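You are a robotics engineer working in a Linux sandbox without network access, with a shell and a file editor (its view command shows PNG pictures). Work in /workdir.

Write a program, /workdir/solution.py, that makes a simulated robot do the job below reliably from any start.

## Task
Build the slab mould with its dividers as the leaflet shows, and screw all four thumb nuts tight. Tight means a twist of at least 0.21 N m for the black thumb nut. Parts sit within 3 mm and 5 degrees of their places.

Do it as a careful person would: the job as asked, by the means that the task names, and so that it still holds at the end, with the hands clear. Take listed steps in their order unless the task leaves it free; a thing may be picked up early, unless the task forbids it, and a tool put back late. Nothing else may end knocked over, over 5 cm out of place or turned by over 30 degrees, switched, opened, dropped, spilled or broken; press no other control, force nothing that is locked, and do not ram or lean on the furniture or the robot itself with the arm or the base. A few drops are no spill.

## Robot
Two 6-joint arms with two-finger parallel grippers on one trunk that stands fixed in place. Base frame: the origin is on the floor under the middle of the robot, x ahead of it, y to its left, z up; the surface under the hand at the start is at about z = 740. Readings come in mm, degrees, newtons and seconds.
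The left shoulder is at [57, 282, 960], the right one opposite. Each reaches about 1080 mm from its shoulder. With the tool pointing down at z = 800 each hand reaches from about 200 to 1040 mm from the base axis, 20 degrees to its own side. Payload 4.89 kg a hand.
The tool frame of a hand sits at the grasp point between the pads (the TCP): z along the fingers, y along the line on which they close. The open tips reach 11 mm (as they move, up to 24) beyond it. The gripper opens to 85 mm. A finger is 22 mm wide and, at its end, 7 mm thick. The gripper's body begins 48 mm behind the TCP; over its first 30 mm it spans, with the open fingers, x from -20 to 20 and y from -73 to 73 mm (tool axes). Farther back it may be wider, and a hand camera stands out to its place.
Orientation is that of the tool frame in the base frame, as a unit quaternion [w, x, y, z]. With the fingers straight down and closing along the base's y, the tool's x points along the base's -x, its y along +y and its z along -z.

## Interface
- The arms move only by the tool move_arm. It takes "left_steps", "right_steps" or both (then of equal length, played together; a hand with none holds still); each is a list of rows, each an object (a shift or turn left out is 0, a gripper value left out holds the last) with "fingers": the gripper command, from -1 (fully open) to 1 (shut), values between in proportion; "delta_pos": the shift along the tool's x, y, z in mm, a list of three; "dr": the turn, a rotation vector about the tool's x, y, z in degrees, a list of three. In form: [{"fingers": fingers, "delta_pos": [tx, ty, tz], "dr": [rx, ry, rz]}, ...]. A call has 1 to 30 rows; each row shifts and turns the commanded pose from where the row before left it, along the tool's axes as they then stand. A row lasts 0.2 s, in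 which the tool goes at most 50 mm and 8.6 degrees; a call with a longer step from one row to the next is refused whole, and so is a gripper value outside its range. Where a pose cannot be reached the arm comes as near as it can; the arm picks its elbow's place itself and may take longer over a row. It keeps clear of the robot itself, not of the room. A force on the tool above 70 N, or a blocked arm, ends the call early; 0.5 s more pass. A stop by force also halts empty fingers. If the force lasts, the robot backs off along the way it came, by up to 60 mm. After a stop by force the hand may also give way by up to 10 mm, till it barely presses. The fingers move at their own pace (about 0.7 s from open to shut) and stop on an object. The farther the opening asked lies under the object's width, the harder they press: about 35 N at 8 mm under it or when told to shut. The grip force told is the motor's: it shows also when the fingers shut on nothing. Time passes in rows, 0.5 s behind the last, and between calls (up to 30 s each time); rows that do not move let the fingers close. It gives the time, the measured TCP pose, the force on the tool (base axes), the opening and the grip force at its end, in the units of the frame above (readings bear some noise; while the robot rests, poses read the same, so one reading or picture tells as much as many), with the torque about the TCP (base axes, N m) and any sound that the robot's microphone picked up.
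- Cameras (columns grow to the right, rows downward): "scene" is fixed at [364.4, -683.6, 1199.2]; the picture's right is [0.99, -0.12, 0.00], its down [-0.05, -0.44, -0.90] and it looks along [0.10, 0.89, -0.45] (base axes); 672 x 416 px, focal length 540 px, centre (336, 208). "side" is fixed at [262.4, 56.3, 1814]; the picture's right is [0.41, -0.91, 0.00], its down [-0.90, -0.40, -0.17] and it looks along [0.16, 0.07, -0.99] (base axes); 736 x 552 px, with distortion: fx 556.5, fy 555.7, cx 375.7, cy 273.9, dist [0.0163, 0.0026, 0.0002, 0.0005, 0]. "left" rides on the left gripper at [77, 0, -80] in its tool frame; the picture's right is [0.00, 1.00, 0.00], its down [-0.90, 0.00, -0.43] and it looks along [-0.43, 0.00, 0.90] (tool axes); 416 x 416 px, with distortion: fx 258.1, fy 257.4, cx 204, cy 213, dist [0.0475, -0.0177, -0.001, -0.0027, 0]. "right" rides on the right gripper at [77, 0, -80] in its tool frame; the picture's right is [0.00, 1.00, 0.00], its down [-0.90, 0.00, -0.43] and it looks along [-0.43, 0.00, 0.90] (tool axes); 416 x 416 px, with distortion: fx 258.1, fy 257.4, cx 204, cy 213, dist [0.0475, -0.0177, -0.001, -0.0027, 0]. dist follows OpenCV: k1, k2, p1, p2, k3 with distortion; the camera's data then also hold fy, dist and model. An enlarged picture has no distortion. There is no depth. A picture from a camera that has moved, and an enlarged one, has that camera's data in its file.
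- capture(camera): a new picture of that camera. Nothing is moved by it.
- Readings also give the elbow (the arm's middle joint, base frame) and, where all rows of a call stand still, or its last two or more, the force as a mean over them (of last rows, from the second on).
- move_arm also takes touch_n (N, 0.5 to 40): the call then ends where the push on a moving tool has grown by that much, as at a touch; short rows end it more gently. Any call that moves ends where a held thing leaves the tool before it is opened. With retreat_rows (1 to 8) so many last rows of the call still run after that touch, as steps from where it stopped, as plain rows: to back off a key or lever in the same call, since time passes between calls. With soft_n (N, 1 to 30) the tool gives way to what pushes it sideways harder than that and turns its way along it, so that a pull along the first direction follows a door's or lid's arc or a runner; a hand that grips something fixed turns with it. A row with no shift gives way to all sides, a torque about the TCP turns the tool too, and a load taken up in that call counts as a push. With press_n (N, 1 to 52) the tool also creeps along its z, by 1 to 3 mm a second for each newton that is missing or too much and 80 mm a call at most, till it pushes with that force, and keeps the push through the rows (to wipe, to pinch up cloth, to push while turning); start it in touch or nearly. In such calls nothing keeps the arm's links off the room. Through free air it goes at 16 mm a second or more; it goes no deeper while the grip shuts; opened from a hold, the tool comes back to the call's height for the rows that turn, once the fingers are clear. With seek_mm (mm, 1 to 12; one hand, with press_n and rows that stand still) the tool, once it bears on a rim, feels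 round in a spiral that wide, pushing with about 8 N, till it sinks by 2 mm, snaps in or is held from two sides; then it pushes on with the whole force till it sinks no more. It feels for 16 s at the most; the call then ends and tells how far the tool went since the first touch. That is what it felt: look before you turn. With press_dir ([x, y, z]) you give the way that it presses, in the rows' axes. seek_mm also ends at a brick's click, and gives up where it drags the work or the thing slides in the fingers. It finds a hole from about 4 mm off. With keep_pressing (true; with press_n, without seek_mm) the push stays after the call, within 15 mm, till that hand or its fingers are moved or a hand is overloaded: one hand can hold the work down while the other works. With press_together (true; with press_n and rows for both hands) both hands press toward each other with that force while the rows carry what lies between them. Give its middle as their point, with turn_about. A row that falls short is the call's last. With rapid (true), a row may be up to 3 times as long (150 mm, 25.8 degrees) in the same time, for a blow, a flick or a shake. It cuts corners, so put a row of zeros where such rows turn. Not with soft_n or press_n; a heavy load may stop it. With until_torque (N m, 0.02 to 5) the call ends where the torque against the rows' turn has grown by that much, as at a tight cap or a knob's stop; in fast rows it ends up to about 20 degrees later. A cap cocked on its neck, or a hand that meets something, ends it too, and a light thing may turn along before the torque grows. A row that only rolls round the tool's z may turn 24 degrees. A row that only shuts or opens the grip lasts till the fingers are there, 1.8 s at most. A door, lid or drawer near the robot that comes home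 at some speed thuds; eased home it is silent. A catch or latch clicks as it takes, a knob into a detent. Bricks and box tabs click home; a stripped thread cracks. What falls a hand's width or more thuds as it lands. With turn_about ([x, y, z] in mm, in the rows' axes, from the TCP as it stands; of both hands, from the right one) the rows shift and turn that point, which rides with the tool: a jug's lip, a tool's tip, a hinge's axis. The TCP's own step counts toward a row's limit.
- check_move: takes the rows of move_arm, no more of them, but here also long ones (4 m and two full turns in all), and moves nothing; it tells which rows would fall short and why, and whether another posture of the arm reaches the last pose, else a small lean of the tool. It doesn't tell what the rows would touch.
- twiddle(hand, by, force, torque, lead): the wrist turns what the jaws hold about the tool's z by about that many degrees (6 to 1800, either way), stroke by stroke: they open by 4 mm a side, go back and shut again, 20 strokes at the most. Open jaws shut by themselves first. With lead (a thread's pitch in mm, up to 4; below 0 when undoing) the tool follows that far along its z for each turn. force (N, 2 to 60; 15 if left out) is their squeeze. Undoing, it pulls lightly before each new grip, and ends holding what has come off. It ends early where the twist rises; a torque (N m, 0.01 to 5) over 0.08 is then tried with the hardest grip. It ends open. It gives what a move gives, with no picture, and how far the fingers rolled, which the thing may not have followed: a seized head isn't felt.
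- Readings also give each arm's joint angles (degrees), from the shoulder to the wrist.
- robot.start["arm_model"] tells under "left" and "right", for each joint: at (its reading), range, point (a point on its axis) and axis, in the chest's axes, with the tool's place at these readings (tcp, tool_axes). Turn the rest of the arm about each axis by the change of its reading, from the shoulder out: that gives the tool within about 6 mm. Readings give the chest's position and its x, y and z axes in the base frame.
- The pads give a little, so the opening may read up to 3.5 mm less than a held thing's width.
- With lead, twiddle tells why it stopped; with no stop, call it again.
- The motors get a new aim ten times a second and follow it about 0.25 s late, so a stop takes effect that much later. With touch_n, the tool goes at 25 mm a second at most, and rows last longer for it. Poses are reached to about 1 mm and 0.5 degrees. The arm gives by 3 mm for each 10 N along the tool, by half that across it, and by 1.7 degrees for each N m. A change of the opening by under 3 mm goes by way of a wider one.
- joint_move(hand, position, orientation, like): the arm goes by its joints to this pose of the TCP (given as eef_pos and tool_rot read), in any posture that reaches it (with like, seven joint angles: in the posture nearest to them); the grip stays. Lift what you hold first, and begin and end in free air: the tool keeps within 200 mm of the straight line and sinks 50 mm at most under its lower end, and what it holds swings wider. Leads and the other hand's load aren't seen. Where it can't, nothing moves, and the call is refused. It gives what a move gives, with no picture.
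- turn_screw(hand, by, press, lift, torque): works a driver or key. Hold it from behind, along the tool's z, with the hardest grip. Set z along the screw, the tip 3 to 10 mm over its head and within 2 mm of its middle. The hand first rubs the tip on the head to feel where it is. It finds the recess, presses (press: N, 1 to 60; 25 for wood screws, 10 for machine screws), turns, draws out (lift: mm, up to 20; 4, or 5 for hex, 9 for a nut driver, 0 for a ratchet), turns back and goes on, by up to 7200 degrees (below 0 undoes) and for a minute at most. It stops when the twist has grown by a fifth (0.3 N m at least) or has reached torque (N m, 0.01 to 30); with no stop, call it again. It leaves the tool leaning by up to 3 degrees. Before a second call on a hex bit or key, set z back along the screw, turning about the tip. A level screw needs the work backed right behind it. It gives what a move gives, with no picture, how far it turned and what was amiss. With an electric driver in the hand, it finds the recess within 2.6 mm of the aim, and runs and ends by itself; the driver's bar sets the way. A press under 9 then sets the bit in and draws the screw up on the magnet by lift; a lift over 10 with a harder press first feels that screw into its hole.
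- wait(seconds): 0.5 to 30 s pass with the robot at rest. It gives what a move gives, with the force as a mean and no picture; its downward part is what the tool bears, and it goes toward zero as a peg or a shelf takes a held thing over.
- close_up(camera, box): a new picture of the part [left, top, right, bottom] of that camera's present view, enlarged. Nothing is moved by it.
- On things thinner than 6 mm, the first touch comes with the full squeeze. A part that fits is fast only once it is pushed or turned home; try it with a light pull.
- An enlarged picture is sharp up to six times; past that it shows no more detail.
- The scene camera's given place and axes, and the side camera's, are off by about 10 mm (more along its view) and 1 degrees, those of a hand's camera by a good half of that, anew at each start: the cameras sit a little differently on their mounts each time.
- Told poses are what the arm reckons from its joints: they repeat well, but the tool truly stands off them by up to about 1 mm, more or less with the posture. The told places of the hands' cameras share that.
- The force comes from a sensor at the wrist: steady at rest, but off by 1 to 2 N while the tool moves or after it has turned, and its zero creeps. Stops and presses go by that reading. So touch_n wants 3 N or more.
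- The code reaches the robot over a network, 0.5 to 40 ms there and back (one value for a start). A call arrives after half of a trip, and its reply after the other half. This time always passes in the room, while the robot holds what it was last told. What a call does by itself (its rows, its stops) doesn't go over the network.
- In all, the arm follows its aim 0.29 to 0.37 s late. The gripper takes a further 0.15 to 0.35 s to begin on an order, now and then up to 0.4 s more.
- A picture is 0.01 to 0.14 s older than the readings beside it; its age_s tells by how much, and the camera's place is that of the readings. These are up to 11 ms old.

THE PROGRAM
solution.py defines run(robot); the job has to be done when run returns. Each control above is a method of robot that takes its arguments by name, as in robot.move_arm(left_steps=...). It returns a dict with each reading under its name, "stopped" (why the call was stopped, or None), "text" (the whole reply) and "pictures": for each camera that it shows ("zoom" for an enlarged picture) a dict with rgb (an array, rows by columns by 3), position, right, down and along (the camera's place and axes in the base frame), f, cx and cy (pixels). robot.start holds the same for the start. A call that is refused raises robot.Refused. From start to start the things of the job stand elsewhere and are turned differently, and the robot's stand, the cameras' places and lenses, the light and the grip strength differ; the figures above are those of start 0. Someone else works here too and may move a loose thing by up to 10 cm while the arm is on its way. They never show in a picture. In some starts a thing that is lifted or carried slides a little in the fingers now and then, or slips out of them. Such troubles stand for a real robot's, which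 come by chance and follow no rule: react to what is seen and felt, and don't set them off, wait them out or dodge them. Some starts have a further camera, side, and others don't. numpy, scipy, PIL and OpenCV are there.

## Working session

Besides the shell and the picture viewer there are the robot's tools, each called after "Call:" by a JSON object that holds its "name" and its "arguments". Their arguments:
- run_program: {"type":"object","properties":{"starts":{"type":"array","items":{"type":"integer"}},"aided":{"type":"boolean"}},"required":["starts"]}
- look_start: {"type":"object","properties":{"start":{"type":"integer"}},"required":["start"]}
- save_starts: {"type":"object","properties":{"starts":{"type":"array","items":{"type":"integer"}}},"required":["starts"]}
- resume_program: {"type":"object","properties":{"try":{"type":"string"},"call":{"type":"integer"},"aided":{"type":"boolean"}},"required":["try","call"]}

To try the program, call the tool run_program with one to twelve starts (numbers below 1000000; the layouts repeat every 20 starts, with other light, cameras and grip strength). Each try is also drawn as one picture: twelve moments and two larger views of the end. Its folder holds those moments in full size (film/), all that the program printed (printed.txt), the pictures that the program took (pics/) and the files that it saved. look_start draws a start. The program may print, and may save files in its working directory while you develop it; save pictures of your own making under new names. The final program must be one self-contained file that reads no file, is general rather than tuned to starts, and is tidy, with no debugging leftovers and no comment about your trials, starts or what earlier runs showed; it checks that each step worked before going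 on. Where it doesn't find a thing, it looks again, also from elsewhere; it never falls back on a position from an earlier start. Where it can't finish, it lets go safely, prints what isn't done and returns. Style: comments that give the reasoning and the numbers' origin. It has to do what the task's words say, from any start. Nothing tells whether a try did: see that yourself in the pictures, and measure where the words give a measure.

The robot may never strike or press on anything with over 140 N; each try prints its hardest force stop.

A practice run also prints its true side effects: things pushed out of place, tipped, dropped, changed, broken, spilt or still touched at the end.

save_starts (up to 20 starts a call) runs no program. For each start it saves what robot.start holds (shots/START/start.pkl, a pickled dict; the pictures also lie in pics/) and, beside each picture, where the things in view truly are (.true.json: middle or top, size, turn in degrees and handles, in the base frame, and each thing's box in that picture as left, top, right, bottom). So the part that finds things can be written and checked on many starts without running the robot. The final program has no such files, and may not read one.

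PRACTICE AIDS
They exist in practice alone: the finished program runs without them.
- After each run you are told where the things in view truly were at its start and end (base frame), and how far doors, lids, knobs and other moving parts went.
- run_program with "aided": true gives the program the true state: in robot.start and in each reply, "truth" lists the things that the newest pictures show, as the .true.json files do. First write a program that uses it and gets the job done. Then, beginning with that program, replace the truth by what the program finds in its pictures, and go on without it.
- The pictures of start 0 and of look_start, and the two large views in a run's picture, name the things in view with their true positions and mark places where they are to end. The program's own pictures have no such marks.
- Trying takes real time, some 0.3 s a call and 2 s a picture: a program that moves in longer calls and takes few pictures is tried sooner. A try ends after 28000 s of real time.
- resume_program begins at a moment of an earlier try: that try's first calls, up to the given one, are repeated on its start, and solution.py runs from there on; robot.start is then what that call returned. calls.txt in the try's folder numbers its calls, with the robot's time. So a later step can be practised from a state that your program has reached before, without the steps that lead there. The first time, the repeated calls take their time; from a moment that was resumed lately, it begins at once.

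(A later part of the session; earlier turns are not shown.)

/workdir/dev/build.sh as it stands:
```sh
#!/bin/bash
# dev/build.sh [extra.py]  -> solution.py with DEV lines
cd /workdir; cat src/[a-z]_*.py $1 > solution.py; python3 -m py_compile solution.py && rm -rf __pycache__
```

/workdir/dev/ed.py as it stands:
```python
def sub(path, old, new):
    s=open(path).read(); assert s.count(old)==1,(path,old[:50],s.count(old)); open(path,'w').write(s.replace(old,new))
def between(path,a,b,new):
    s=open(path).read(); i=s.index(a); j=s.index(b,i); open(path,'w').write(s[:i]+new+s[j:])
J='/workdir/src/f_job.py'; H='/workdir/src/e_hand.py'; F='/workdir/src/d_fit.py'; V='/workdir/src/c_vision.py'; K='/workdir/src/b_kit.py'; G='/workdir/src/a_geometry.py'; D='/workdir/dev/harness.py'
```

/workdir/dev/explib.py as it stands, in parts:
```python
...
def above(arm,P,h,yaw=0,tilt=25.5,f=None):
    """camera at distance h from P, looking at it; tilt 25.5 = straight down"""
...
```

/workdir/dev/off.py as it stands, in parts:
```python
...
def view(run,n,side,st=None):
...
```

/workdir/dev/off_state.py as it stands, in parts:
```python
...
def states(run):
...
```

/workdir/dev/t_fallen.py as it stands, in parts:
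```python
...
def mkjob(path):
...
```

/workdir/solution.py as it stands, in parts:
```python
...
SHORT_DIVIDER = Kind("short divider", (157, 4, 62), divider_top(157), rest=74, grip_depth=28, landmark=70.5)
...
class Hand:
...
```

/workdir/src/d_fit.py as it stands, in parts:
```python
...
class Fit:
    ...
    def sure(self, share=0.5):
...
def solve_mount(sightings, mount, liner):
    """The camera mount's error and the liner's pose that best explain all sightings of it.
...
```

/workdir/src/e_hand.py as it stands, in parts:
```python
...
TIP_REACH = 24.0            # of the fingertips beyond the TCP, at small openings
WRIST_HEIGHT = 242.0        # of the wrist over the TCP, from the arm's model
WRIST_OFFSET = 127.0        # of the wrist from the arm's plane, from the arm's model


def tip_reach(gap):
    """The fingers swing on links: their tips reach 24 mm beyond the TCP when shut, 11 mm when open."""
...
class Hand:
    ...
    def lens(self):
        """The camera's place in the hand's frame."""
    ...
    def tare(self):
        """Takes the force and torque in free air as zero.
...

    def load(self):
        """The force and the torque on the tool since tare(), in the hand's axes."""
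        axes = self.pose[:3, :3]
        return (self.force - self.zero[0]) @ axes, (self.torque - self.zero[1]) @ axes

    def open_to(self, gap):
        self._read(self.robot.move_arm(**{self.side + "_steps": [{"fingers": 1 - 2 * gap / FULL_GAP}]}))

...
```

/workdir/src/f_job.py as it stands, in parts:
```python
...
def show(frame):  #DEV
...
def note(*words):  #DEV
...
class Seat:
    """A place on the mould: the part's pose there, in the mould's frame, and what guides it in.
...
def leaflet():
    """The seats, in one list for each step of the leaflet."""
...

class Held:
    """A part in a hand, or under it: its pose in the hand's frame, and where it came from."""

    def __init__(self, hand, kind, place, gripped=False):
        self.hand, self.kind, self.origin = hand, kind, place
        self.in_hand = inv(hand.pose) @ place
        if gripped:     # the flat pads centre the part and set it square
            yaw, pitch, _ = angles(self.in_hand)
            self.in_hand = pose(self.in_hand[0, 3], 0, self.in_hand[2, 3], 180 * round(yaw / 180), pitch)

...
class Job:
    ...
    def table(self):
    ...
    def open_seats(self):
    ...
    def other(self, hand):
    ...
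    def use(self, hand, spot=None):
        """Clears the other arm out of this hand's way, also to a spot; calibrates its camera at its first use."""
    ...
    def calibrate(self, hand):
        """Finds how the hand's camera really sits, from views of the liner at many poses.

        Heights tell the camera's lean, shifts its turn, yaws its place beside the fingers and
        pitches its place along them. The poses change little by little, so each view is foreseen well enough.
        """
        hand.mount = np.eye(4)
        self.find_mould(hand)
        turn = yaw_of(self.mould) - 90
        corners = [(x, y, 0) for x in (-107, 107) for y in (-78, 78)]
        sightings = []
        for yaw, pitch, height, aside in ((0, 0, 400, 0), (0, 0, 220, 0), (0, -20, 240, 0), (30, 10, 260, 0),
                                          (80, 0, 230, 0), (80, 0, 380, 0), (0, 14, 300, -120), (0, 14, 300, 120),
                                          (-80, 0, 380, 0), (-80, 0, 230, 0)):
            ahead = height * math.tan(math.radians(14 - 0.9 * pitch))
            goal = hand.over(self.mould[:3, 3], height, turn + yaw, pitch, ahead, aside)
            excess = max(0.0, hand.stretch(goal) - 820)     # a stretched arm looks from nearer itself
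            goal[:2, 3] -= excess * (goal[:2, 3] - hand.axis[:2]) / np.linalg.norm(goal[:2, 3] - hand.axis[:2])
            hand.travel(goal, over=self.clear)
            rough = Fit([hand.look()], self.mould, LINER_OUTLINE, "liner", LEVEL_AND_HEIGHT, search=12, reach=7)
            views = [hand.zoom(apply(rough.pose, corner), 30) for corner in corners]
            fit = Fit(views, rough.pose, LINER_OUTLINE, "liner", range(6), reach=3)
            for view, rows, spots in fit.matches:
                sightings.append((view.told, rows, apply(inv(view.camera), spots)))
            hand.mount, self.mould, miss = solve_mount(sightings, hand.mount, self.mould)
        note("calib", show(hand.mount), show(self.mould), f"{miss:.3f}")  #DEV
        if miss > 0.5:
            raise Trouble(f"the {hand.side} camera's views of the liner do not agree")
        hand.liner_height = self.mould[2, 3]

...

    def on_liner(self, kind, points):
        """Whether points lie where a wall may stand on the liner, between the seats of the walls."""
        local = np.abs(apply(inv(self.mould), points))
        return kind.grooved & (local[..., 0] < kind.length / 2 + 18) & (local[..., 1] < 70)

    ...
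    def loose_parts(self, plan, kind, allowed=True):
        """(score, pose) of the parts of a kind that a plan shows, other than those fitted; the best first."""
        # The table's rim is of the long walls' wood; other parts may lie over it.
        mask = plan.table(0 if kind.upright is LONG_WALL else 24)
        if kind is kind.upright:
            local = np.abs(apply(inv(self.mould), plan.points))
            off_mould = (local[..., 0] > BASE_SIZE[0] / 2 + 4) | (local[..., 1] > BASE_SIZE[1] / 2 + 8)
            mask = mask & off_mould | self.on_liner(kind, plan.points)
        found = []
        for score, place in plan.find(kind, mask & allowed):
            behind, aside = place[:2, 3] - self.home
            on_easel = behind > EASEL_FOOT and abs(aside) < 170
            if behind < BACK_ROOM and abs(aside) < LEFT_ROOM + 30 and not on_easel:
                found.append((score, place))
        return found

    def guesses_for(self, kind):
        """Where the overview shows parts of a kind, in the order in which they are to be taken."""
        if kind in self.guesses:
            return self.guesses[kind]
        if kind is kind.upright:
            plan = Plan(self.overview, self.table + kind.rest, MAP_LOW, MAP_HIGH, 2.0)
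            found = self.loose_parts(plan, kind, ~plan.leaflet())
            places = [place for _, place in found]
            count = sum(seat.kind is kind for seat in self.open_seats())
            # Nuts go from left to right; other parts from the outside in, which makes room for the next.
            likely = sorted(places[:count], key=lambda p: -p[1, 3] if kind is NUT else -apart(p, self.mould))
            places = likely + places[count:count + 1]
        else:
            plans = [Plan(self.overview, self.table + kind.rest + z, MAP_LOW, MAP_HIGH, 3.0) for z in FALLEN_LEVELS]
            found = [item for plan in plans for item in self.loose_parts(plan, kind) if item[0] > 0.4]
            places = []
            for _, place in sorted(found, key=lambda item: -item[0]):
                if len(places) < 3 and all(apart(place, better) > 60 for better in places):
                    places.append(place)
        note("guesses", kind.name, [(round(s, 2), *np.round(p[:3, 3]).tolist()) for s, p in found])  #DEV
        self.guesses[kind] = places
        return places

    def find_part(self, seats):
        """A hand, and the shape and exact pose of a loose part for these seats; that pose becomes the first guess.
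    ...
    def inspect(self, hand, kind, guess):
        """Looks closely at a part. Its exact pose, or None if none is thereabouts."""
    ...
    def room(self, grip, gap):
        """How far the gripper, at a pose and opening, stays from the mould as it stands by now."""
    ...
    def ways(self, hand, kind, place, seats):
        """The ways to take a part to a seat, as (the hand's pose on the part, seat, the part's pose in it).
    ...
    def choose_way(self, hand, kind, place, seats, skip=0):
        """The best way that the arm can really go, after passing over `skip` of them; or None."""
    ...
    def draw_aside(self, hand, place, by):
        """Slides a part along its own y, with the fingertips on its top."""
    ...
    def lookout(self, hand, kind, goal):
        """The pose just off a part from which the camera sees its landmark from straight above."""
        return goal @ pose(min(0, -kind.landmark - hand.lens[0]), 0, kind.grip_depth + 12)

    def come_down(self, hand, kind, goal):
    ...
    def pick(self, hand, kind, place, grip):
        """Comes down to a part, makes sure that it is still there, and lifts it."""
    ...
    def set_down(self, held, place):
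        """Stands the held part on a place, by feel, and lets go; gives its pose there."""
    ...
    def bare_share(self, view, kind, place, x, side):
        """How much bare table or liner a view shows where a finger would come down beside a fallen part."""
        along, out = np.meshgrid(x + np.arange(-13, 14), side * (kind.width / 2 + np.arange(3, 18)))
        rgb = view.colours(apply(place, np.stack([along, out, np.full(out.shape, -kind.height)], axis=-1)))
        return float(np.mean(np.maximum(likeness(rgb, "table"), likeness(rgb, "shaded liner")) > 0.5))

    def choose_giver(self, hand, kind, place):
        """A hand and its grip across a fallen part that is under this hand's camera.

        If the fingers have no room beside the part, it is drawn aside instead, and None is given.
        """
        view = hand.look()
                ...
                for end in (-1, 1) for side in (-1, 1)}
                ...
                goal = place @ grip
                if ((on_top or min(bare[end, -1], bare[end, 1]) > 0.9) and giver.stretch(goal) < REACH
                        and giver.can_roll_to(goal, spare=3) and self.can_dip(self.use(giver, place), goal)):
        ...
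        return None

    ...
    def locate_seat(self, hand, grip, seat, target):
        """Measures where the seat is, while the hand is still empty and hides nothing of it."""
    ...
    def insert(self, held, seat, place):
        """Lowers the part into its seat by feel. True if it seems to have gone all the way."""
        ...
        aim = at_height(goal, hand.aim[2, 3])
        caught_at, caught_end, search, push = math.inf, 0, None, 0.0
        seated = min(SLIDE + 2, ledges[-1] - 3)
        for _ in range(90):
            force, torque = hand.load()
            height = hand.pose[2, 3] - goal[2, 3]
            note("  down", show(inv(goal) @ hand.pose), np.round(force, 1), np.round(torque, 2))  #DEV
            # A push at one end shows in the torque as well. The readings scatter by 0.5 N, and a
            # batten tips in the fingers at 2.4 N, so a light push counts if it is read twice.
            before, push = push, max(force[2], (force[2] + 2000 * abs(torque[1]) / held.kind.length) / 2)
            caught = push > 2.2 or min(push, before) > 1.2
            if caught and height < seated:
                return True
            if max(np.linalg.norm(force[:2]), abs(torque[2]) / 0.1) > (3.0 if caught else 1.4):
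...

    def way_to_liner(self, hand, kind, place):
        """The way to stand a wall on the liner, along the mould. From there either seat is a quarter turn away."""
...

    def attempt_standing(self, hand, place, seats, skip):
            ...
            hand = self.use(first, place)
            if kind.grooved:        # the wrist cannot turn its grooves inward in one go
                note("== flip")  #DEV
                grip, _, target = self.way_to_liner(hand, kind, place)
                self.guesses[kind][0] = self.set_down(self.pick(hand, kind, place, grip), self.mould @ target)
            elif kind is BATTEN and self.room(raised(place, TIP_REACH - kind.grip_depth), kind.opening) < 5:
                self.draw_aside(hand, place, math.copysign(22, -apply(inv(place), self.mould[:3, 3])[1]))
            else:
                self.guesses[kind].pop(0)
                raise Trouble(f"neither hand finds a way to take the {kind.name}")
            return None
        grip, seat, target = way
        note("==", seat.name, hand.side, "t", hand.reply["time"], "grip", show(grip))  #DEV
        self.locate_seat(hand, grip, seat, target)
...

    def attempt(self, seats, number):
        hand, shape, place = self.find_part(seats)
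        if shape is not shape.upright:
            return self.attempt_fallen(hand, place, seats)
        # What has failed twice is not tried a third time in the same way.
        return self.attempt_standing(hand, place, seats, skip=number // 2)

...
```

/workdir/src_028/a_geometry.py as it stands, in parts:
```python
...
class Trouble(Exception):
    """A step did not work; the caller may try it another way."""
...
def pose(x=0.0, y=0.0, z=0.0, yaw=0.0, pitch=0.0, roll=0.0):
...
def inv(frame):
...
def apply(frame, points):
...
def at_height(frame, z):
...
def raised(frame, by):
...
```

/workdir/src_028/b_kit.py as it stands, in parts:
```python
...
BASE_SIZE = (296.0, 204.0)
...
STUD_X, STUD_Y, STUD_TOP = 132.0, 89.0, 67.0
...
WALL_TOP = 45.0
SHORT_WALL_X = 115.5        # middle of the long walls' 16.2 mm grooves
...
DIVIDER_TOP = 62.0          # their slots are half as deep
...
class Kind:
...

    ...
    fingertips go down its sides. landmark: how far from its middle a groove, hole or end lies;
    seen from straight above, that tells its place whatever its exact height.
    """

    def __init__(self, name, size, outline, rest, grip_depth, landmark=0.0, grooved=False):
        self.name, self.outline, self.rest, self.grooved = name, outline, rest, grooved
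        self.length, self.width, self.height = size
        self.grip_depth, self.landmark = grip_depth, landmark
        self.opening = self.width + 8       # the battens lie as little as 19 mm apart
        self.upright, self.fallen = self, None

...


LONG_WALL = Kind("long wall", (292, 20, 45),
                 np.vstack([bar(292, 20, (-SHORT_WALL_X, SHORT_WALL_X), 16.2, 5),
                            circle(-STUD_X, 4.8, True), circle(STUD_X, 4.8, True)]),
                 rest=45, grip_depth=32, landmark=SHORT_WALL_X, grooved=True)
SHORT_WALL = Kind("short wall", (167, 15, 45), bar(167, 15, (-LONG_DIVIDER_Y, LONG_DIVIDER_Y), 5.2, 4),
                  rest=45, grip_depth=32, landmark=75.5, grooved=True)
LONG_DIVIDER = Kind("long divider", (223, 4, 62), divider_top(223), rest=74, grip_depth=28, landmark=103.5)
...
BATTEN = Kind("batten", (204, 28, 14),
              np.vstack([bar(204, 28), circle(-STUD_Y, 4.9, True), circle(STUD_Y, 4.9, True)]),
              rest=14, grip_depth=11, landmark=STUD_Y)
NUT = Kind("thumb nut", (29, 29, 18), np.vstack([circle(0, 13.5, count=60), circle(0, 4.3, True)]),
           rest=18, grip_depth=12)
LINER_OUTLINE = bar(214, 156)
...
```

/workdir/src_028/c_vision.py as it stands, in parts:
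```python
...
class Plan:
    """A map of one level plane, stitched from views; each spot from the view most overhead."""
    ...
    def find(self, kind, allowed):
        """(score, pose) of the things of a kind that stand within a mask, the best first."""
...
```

```bash
cd /workdir && python3 - <<'E'
import sys; sys.path.insert(0,'dev')
from ed import *
# ---- force reading
sub(H,'''WRIST_OFFSET = 127.0        # of the wrist from the arm's plane, from the arm's model
''','''WRIST_OFFSET = 127.0        # of the wrist from the arm's plane, from the arm's model
SENSOR_HEIGHT = 138.0       # over the TCP: the lever at which the force's creep shows in the torque
FORCE_CREEP = 2.0           # N, at the most, within the minute after a tare
''')
between(H,'''    def load(self):''','''    def open_to(self, gap):''','''    def load(self, depth):
        """The force and the torque about the TCP since tare(), in the hand's axes, of a touch `depth` under the TCP.

        The force's zero creeps, while the torque about the sensor stays true. That torque gives
        the force along y. Along x, a push under one end adds to it, so there it only tells what
        share of the reading to believe.
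        """
        axes, sensor = self.pose[:3, :3], np.array([0, 0, SENSOR_HEIGHT / 1000])
        force, torque = (self.force - self.zero[0]) @ axes, (self.torque - self.zero[1]) @ axes
        about_sensor = torque - np.cross(sensor, force)
        by_torque = np.array([-about_sensor[1], about_sensor[0]]) * 1000 / (SENSOR_HEIGHT + depth)
        force[0] -= np.clip(force[0] - np.median([0, force[0], by_torque[0]]), -FORCE_CREEP, FORCE_CREEP)
        force[1] = by_torque[1]
        return force, about_sensor + np.cross(sensor, force)

''')
sub(J,'''        caught_at, caught_end, search, push = math.inf, 0, None, 0.0
''','''        caught_at, caught_end, search, one_sided = math.inf, 0, None, 0.0
''')
sub(J,'''            force, torque = hand.load()
''','''            force, torque = hand.load(held.kind.height - held.in_hand[2, 3])
''')
sub(J,'''            # A push at one end shows in the torque as well. The readings scatter by 0.5 N, and a
            # batten tips in the fingers at 2.4 N, so a light push counts if it is read twice.
            before, push = push, max(force[2], (force[2] + 2000 * abs(torque[1]) / held.kind.length) / 2)
            caught = push > 2.2 or min(push, before) > 1.2
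''','''            # A push at one end shows in the torque as well. The readings scatter by 0.5 N, and a
            # batten tips in the fingers at 2.4 N, so a light push of that sort counts if it is read twice.
            before, one_sided = one_sided, (force[2] + 2000 * abs(torque[1]) / held.kind.length) / 2
            push = max(force[2], one_sided)
            caught = push > 2.2 or min(one_sided, before) > 1.2
''')
# ---- lookout
sub(J,'''        """The pose just off a part from which the camera sees its landmark from straight above."""
        return goal @ pose(min(0, -kind.landmark - hand.lens[0]), 0, kind.grip_depth + 12)
''','''        """The pose just off a part from which the camera sees its landmark, if any, from straight above."""
        return goal @ pose(-kind.landmark - hand.lens[0] if kind.landmark else 0, 0, kind.grip_depth + 12)
''')
# ---- bare test
sub(J,'''side * (kind.width / 2 + np.arange(3, 18)))''','''side * (kind.width / 2 + np.arange(6, 18)))''')
sub(J,'''min(bare[end, -1], bare[end, 1]) > 0.9)''','''min(bare[end, -1], bare[end, 1]) > 0.85)''')
# ---- calibration checks
sub(J,'''        sightings = []
        for yaw, pitch, height, aside in''','''        sightings, unclear = [], 0
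        for yaw, pitch, height, aside in''')
sub(J,'''            for view, rows, spots in fit.matches:
                sightings.append((view.told, rows, apply(inv(view.camera), spots)))
            hand.mount, self.mould, miss = solve_mount(sightings, hand.mount, self.mould)
        note("calib", show(hand.mount), show(self.mould), f"{miss:.3f}")  #DEV
        if miss > 0.5:
''','''            if not fit.sure(0.45):
                unclear += 1
                continue
            sightings += [(view.told, rows, apply(inv(view.camera), spots)) for view, rows, spots in fit.matches]
            hand.mount, self.mould, miss = solve_mount(sightings, hand.mount, self.mould)
        note("calib", show(hand.mount), show(self.mould), f"{miss:.3f}", unclear)  #DEV
        if unclear > 2 or miss > 0.5:
''')
# ---- stopovers
sub(K,'''    seen from straight above, that tells its place whatever its exact height.
    """

    def __init__(self, name, size, outline, rest, grip_depth, landmark=0.0, grooved=False):
        self.name, self.outline, self.rest, self.grooved = name, outline, rest, grooved
        self.length, self.width, self.height = size
        self.grip_depth, self.landmark = grip_depth, landmark
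''','''    seen from straight above, that tells its place whatever its exact height. perch: the height
    in the mould of what it can stand on, when its turn has come, to be gripped anew.
    """

    def __init__(self, name, size, outline, rest, grip_depth, landmark=0.0, grooved=False, perch=None):
        self.name, self.outline, self.rest, self.grooved = name, outline, rest, grooved
        self.length, self.width, self.height = size
        self.grip_depth, self.landmark, self.perch = grip_depth, landmark, perch
''')
sub(K,'''landmark=SHORT_WALL_X, grooved=True)''','''landmark=SHORT_WALL_X, grooved=True, perch=0.0)''')
sub(K,'''landmark=75.5, grooved=True)''','''landmark=75.5, grooved=True, perch=0.0)''')
sub(K,'''rest=14, grip_depth=11, landmark=STUD_Y)''','''rest=14, grip_depth=11, landmark=STUD_Y, perch=DIVIDER_TOP)''')
sub(K,'''           rest=18, grip_depth=12)''','''           rest=18, grip_depth=12, perch=WALL_TOP + BATTEN.height)''')
sub(J,'''class Held:
''','''def stopovers(kind):
    """Where a part can be stood on the mould, within reach of both hands and a quarter turn from its seats.

    Walls stand on the liner, battens on the dividers, nuts on the middle of a batten.
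    """
    if kind.perch is None:
        return []
    spots = [(x * STUD_X, 0) for x in (-1, 1)] if kind is NUT else [(0, yaw) for yaw in (0, 180)]
    return [Seat("stopover", kind, pose(x, 0, kind.perch + kind.height, yaw)) for x, yaw in spots]


class Held:
''')
between(J,'''    def on_liner(self, kind, points):''','''        found = []
        for score, place in plan.find(kind, mask & allowed):''','''    def perched(self, kind, points):
        """Whether points lie on the mould, clear of its seats, where a loose part may stand."""
        local = np.abs(apply(inv(self.mould), points))
        length = BASE_SIZE[0] / 2 + 5 if kind is NUT else kind.length / 2 + 14
        return (kind.perch is not None) & (local[..., 0] < length) & (local[..., 1] < 70)

    def perch_level(self, kind):
        return self.mould[2, 3] + kind.perch + kind.height

    def at_rest(self, kind, place):
        """The pose, at the height at which a loose part's top is at that spot. A fallen one may lie at any."""
        if kind is not kind.upright:
            return place
        return at_height(place, self.perch_level(kind) if self.perched(kind, place[:3, 3]) else self.table + kind.rest)

    def loose_parts(self, plan, kind, allowed=True):
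        """(score, pose) of the parts of a kind that a plan shows, other than those fitted; the best first."""
        # The table's rim is of the long walls' wood; other parts may lie over it.
        mask = plan.table(0 if kind.upright is LONG_WALL else 24)
        if kind is kind.upright and plan.z > self.table + kind.rest + 10:
            mask = self.perched(kind, plan.points)
        elif kind is kind.upright:
            local = np.abs(apply(inv(self.mould), plan.points))
            mask &= (local[..., 0] > BASE_SIZE[0] / 2 + 4) | (local[..., 1] > BASE_SIZE[1] / 2 + 8)
''')
sub(J,'''            found = self.loose_parts(plan, kind, ~plan.leaflet())
            places = [place for _, place in found]
''','''            found = self.loose_parts(plan, kind, ~plan.leaflet())
            if kind.perch is not None:
                plan = Plan(self.overview, self.perch_level(kind), self.mould[:2, 3] - 220, self.mould[:2, 3] + 220, 2.0)
                found = sorted(found + self.loose_parts(plan, kind), key=lambda item: -item[0])
            places = [place for _, place in found]
''')
between(J,'''    def way_to_liner(self, hand, kind, place):''','''        grip, seat, target = way
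        note("==", seat.name''','''    def find_way(self, hand, place, seats, skip):
        """(hand, the part's pose as it sees that, way) to one of the seats, trying this hand first; or None."""
        for hand in (hand, self.other(hand)):
            if not (seats and self.ways(hand, seats[0].kind, place, seats)):
                continue
            if hand is not self.active:     # each hand goes by its own camera
                seen = self.inspect(self.use(hand, place), seats[0].kind, place)
                place = place if seen is None else seen
            if (way := self.choose_way(hand, seats[0].kind, place, seats, skip)) is not None:
                return hand, place, way
        return None

    def make_ready(self, hand, kind, place):
        """Helps a part along that neither hand can take straight to its seat."""
        # A wrist may be unable to turn a wall's grooves inward in one go, or an arm to reach both ends of the way.
        if (found := self.find_way(hand, place, stopovers(kind), 0)) is not None:
            note("== stopover")  #DEV
            hand, place, (grip, _, target) = found
            self.guesses[kind][0] = self.set_down(self.pick(hand, kind, place, grip), self.mould @ target)
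        elif kind is BATTEN and self.room(raised(place, TIP_REACH - kind.grip_depth), kind.opening) < 5:
            self.draw_aside(self.use(hand, place), place, math.copysign(22, -apply(inv(place), self.mould[:3, 3])[1]))
        else:
            self.guesses[kind].pop(0)
            raise Trouble(f"neither hand finds a way to take the {kind.name}")

    def attempt_standing(self, hand, place, seats, skip):
        """Takes a part that stands as it should. Gives the seat that it filled, or None if it only made it ready."""
        kind = seats[0].kind
        if (found := self.find_way(hand, place, seats, skip)) is None:
            return self.make_ready(hand, kind, place)
        hand, place, way = found
''')
sub(J,'''        hand, place, way = found
        grip, seat, target = way
''','''        hand, place, (grip, seat, target) = found
''')
sub(J,'''        if kind.grooved:
            grip, seat, target = self.way_to_liner(taker, kind, None)
        elif (way := self.choose_way(taker, kind, None, seats)) is not None:
            grip, seat, target = way
            self.locate_seat(taker, grip, seat, target)
        else:
            raise Trouble(f"the {taker.side} hand finds no way to a seat for the {kind.name}")
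''','''        if (way := self.choose_way(taker, kind, None, stopovers(kind) or seats)) is None:
            raise Trouble(f"the {taker.side} hand finds no way to a seat for the {kind.name}")
        grip, seat, target = way
        if seat in seats:
            self.locate_seat(taker, grip, seat, target)
''')
sub(J,'''        if kind.grooved:
            self.guesses_for(kind).insert(0''','''        if seat not in seats:
            self.guesses_for(kind).insert(0''')
sub(J,'''    def attempt(self, seats, number):
        hand, shape, place = self.find_part(seats)
''','''    def attempt(self, seats, number):
        # After a few failures another part of the kind gets its turn; that may make room as well.
        if number % 3 == 2 and (guesses := self.guesses.get(seats[0].kind)) and not self.perched(seats[0].kind, guesses[0][:3, 3]):
            guesses.append(guesses.pop(0))
        hand, shape, place = self.find_part(seats)
''')
E
grep -n "on_liner\|way_to_liner" src/*.py; cat dev/t_fallen.py dev/off_state.py
```

```text
import sys,time; sys.path.insert(0,'/workdir/dev')
exec(open('/workdir/dev/off_state.py').read())
def mkjob(path):
    st,views=load_state(path)
    job=Job.__new__(Job); job.__dict__.update(st['rest']); job.overview=views; job.guesses={}; job.steps=leaflet()
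    job.done=[s for step in job.steps for s in step if s.name in job.done]
    if getattr(job,'home',None) is None: job.home=job.mould[:2,3]
    return job,st
if __name__=='__main__':
  for path in sys.argv[1:]:
    job,st=mkjob('/workdir/runs/'+path); print('##',path,len(job.done))
    for k in (LONG_WALL,SHORT_WALL,LONG_DIVIDER,SHORT_DIVIDER):
        t=time.time(); g=job.guesses_for(k.fallen); print('   ',[np.round(p[:3,3]).tolist() for p in g],round(time.time()-t,1))
import pickle, glob, sys, numpy as np
src = "".join(open(f).read() for f in sorted(glob.glob("/workdir/src/[a-z]_*.py")))
exec(src, globals())
def load_state(path):
    st = pickle.load(open(path, "rb"))
    views = []
    for d in st["overview"]:
        v = View.__new__(View); v.__dict__.update(d); v.rgb = v.rgb.astype(np.float32); views.append(v)
    return st, views
import json
from PIL import Image
def states(run):
    return sorted(glob.glob(f'/workdir/runs/{run}/state_*.pkl'), key=lambda s:int(s.split('_')[-1][:-4]))
def zooms(run):
    return sorted(glob.glob(f'/workdir/runs/{run}/pics/*_zoom.json'), key=lambda s:int(s.split('/')[-1].split('_')[0]))
def load_view(f, mount, gains=None):
    j=json.load(open(f)); j['rgb']=np.array(Image.open(f[:-4]+'png').convert('RGB'))
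    g=white_balance(j['rgb'], np.ones(3)) if gains is None else gains
    return View(j, mount, g)
def img(plan): return np.rot90(np.nan_to_num(plan.rgb).clip(0,255).astype(np.uint8))[:, ::-1]
```

```bash
cd /workdir && cat > dev/t_guess.py <<'E'
exec(open('/workdir/dev/t_fallen.py').read().split("if __name__")[0])
import re
for run in sys.argv[1:]:
    S=states(run); seen=set()
    for p in S:
        st=pickle.load(open(p,'rb'))
        if not st['overview']: continue
        key=tuple(np.round(st['overview'][0]['told'][:3,3],1))+(float(st['overview'][0]['rgb'].astype(float).sum()),)
        if key in seen: continue
        seen.add(key)
        if len(seen)>3: break
        job,st=mkjob(p); print('##',run,p.split('_')[-1],len(job.done))
        for k in (LONG_WALL,SHORT_WALL,BATTEN,NUT):
            if any(s.kind is k for s in job.open_seats()): job.guesses_for(k)
E
python3 dev/t_guess.py 028_start27 028_start33 028_start44 028_start30 028_start46 028_start58 | cut -c1-260
```

```text
## 028_start27 222.pkl 1
guesses long wall [(0.84, 408.0, 518.0, 785.0), (0.81, 418.0, 460.0, 785.0)]
guesses short wall [(1.0, 458.0, 314.0, 785.0), (0.8, 496.0, 382.0, 785.0), (0.48, 324.0, 304.0, 785.0)]
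guesses batten [(0.92, 316.0, 318.0, 754.0), (0.81, 246.0, 230.0, 754.0), (0.53, 216.0, -428.0, 754.0)]
guesses thumb nut [(1.0, 324.0, -124.0, 758.0), (1.0, 326.0, -202.0, 758.0), (1.0, 312.0, 72.0, 758.0), (0.99, 324.0, -66.0, 758.0)]
## 028_start33 208.pkl 1
guesses long wall [(0.9, 556.0, 430.0, 785.0), (0.85, 532.0, 568.0, 785.0)]
guesses short wall [(0.91, 518.0, 284.0, 785.0), (0.84, 546.0, 344.0, 785.0)]
guesses batten [(0.93, 356.0, 116.0, 754.0), (0.71, 290.0, 312.0, 754.0), (0.38, 552.0, 348.0, 754.0)]
guesses thumb nut [(1.0, 316.0, -36.0, 758.0), (1.0, 478.0, -390.0, 758.0), (0.99, 344.0, -174.0, 758.0), (0.99, 384.0, 284.0, 758.0), (0.37, 618.0, -236.0, 758.0), (0.33, 540.0, -66.0, 758.0)]
## 028_start33 466.pkl 4
guesses batten [(0.92, 356.0, 116.0, 754.0), (0.65, 290.0, 310.0, 754.0), (0.52, 542.0, 95.0, 833.0), (0.51, 500.0, 87.0, 833.0), (0.37, 262.0, 182.0, 754.0)]
guesses thumb nut [(1.0, 316.0, -36.0, 758.0), (1.0, 386.0, 284.0, 758.0), (0.99, 346.0, -174.0, 758.0), (0.99, 478.0, -390.0, 758.0), (0.36, 618.0, -236.0, 758.0), (0.33, 544.0, -66.0, 758.0)]
## 028_start44 204.pkl 1
guesses long wall [(0.98, 556.0, 412.0, 785.0), (0.91, 566.0, 356.0, 785.0), (0.36, 530.0, 69.0, 802.0)]
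guesses short wall [(0.93, 518.0, 252.0, 785.0), (0.84, 558.0, 304.0, 785.0), (0.42, 432.0, 140.0, 785.0)]
guesses batten [(0.91, 436.0, 120.0, 754.0), (0.87, 342.0, 180.0, 754.0), (0.33, 562.0, 304.0, 754.0)]
guesses thumb nut [(1.0, 382.0, -58.0, 758.0), (1.0, 414.0, 300.0, 758.0), (1.0, 362.0, 28.0, 758.0), (1.0, 750.0, -164.0, 758.0), (0.32, 604.0, -268.0, 758.0)]
## 028_start44 964.pkl 12
guesses thumb nut [(1.0, 382.0, -58.0, 758.0), (1.0, 414.0, 300.0, 758.0), (1.0, 750.0, -164.0, 758.0), (1.0, 362.0, 28.0, 758.0), (0.78, 590.0, 121.0, 834.0), (0.74, 590.0, 161.0, 834.0), (0.73, 586.0, 81.0, 834.0), (0.67, 584.0, 15.0, 834.0), (0.63, 582.0, -
## 028_start30 207.pkl 1
guesses long wall [(1.0, 514.0, 556.0, 785.0), (0.91, 536.0, 478.0, 785.0), (0.26, 528.0, 176.0, 802.0)]
guesses short wall [(0.84, 604.0, 386.0, 785.0), (0.72, 498.0, 656.0, 785.0), (0.37, 416.0, 220.0, 785.0)]
guesses batten [(0.92, 414.0, 198.0, 754.0), (0.9, 352.0, 280.0, 754.0), (0.45, 494.0, 658.0, 754.0), (0.34, 592.0, 466.0, 754.0), (0.3, 610.0, 386.0, 754.0)]
guesses thumb nut [(1.0, 420.0, -60.0, 758.0), (0.98, 480.0, -18.0, 758.0), (0.94, 328.0, 108.0, 758.0), (0.91, 342.0, -22.0, 758.0), (0.36, 528.0, -150.0, 758.0), (0.34, 702.0, -152.0, 758.0)]
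## 028_start30 323.pkl 2
guesses short wall [(0.83, 604.0, 386.0, 785.0), (0.7, 498.0, 656.0, 785.0), (0.35, 416.0, 220.0, 785.0)]
guesses batten [(0.92, 350.0, 276.0, 754.0), (0.91, 414.0, 196.0, 754.0), (0.51, 496.0, 658.0, 754.0), (0.37, 596.0, 466.0, 754.0), (0.3, 614.0, 386.0, 754.0)]
guesses thumb nut [(1.0, 420.0, -60.0, 758.0), (0.98, 480.0, -16.0, 758.0), (0.94, 328.0, 110.0, 758.0), (0.91, 342.0, -22.0, 758.0), (0.41, 704.0, -154.0, 758.0), (0.35, 530.0, -150.0, 758.0)]
## 028_start30 948.pkl 11
guesses batten [(0.64, 324.0, 364.0, 754.0), (0.58, 680.0, -100.0, 754.0), (0.46, 572.0, -100.0, 754.0), (0.44, 648.0, -100.0, 754.0)]
guesses thumb nut [(0.99, 420.0, -60.0, 758.0), (0.98, 478.0, -18.0, 758.0), (0.95, 326.0, 110.0, 758.0), (0.9, 342.0, -24.0, 758.0), (0.78, 578.0, 231.0, 834.0), (0.73, 576.0, 271.0, 834.0), (0.7, 628.0, 235.0, 834.0), (0.68, 624.0, 275.0, 834.0), (0.67, 582.
## 028_start46 216.pkl 1
guesses long wall [(0.98, 434.0, 460.0, 786.0), (0.83, 596.0, 372.0, 786.0)]
guesses short wall [(0.91, 560.0, 224.0, 786.0), (0.76, 550.0, 314.0, 786.0), (0.49, 364.0, 202.0, 786.0)]
guesses batten [(0.91, 360.0, 214.0, 755.0), (0.74, 288.0, 86.0, 755.0), (0.36, 542.0, 310.0, 755.0)]
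guesses thumb nut [(1.0, 408.0, -264.0, 759.0), (1.0, 340.0, -142.0, 759.0), (1.0, 356.0, -84.0, 759.0), (0.99, 428.0, 248.0, 759.0), (0.26, 444.0, -312.0, 759.0)]
## 028_start58 202.pkl 1
guesses long wall [(0.99, 498.0, 500.0, 785.0), (0.53, 514.0, 610.0, 785.0)]
guesses short wall [(0.93, 542.0, 368.0, 785.0), (0.73, 312.0, 358.0, 785.0), (0.55, 584.0, 600.0, 785.0)]
guesses batten [(0.9, 312.0, 208.0, 754.0), (0.89, 266.0, 206.0, 754.0), (0.53, 214.0, 246.0, 754.0)]
guesses thumb nut [(1.0, 278.0, -48.0, 758.0), (1.0, 292.0, -130.0, 758.0), (1.0, 270.0, 34.0, 758.0), (0.8, 222.0, 138.0, 758.0), (0.36, 502.0, -222.0, 758.0)]
```

```bash
cd /workdir && python3 - <<'E'
import sys; sys.path.insert(0,'dev')
from ed import *
between(J,'''        local = np.abs(apply(inv(self.mould), points))
        length = BASE_SIZE''','''    def perch_level''','''        x, y, _ = np.moveaxis(np.abs(apply(inv(self.mould), points)), -1, 0)
        return (kind.perch is not None) & (np.abs(x - STUD_X * (kind is NUT)) < kind.length / 2 + 14) & (y < 70)

''')
E
python3 dev/t_guess.py 028_start44 | grep "thumb" | cut -c1-260; dev/build.sh dev/harness.py; python3 -m pyflakes solution.py 2>&1 | head; rm -rf src_029; cp -r src src_029; cat dev/cfg.json
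python3 - <<'E'
exec(open('/workdir/dev/t_fallen.py').read().split("if __name__")[0])
job,st=mkjob(states('028_start30')[-1])
class R:
    start={"chest position":st['start']['chest position'],"arm_model":st['start']['arm_model']}
    def check_move(s,**k): return {"text":"every row is in reach"}
for side in ('left','right'):
    h=Hand.__new__(Hand); h.__dict__.update(st['hands'][side]); h.robot=R(); h.held=None; setattr(job,side,h)
place=pose(324,364,754,85)
for h in (job.left,job.right):
    print(h.side,len(job.ways(h,BATTEN,place,[s for s in job.open_seats() if s.kind is BATTEN])),[(show(w[1][0]),show(w[1][2])) for w in job.ways(h,BATTEN,place,stopovers(BATTEN))][:2])
    print([(show(w[0][0]),show(w[0][1])) for w in job.ways(h,NUT,pose(300,380,758),stopovers(NUT))][:2])
print(show(job.at_rest(BATTEN,job.mould)),show(job.at_rest(NUT,job.mould@pose(132))),show(job.at_rest(SHORT_WALL,job.mould)),show(job.at_rest(SHORT_DIVIDER,job.mould)))
E
```

```text
guesses thumb nut [(1.0, 382.0, -58.0, 758.0), (1.0, 414.0, 300.0, 758.0), (1.0, 362.0, 28.0, 758.0), (1.0, 750.0, -164.0, 758.0), (0.32, 604.0, -268.0, 758.0)]
guesses thumb nut [(1.0, 382.0, -58.0, 758.0), (1.0, 414.0, 300.0, 758.0), (1.0, 750.0, -164.0, 758.0), (1.0, 362.0, 28.0, 758.0), (0.41, 582.0, -39.0, 834.0), (0.28, 626.0, -41.0, 834.0)]
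python3.13: No module named pyflakes
{}
left 2 [('[0.00 0.00 13.00 | 0.00 0.00 0.00]', '[0.00 0.00 76.00 | 180.00 0.00 0.00]'), ('[0.00 0.00 13.00 | 0.00 0.00 0.00]', '[0.00 0.00 76.00 | 0.00 0.00 0.00]')]
[('[300.00 380.00 770.00 | 0.00 0.00 0.00]', '[600.70 49.03 845.52 | 85.00 0.00 0.00]'), ('[300.00 380.00 770.00 | 45.00 0.00 0.00]', '[600.70 49.03 845.52 | 85.00 0.00 0.00]')]
right 0 [('[0.00 0.00 13.00 | 0.00 0.00 0.00]', '[0.00 0.00 76.00 | 180.00 0.00 0.00]'), ('[0.00 0.00 13.00 | 0.00 0.00 0.00]', '[0.00 0.00 76.00 | 0.00 0.00 0.00]')]
[('[300.00 380.00 770.00 | 0.00 0.00 0.00]', '[600.70 49.03 845.52 | 85.00 0.00 0.00]'), ('[300.00 380.00 770.00 | 45.00 0.00 0.00]', '[600.70 49.03 845.52 | 85.00 0.00 0.00]')]
[589.90 180.59 832.52 | 94.69 0.00 0.00] [579.10 312.15 833.52 | 94.69 0.00 0.00] [589.90 180.59 801.52 | 94.69 0.00 0.00] [589.90 180.59 813.52 | 94.69 0.00 0.00]
```

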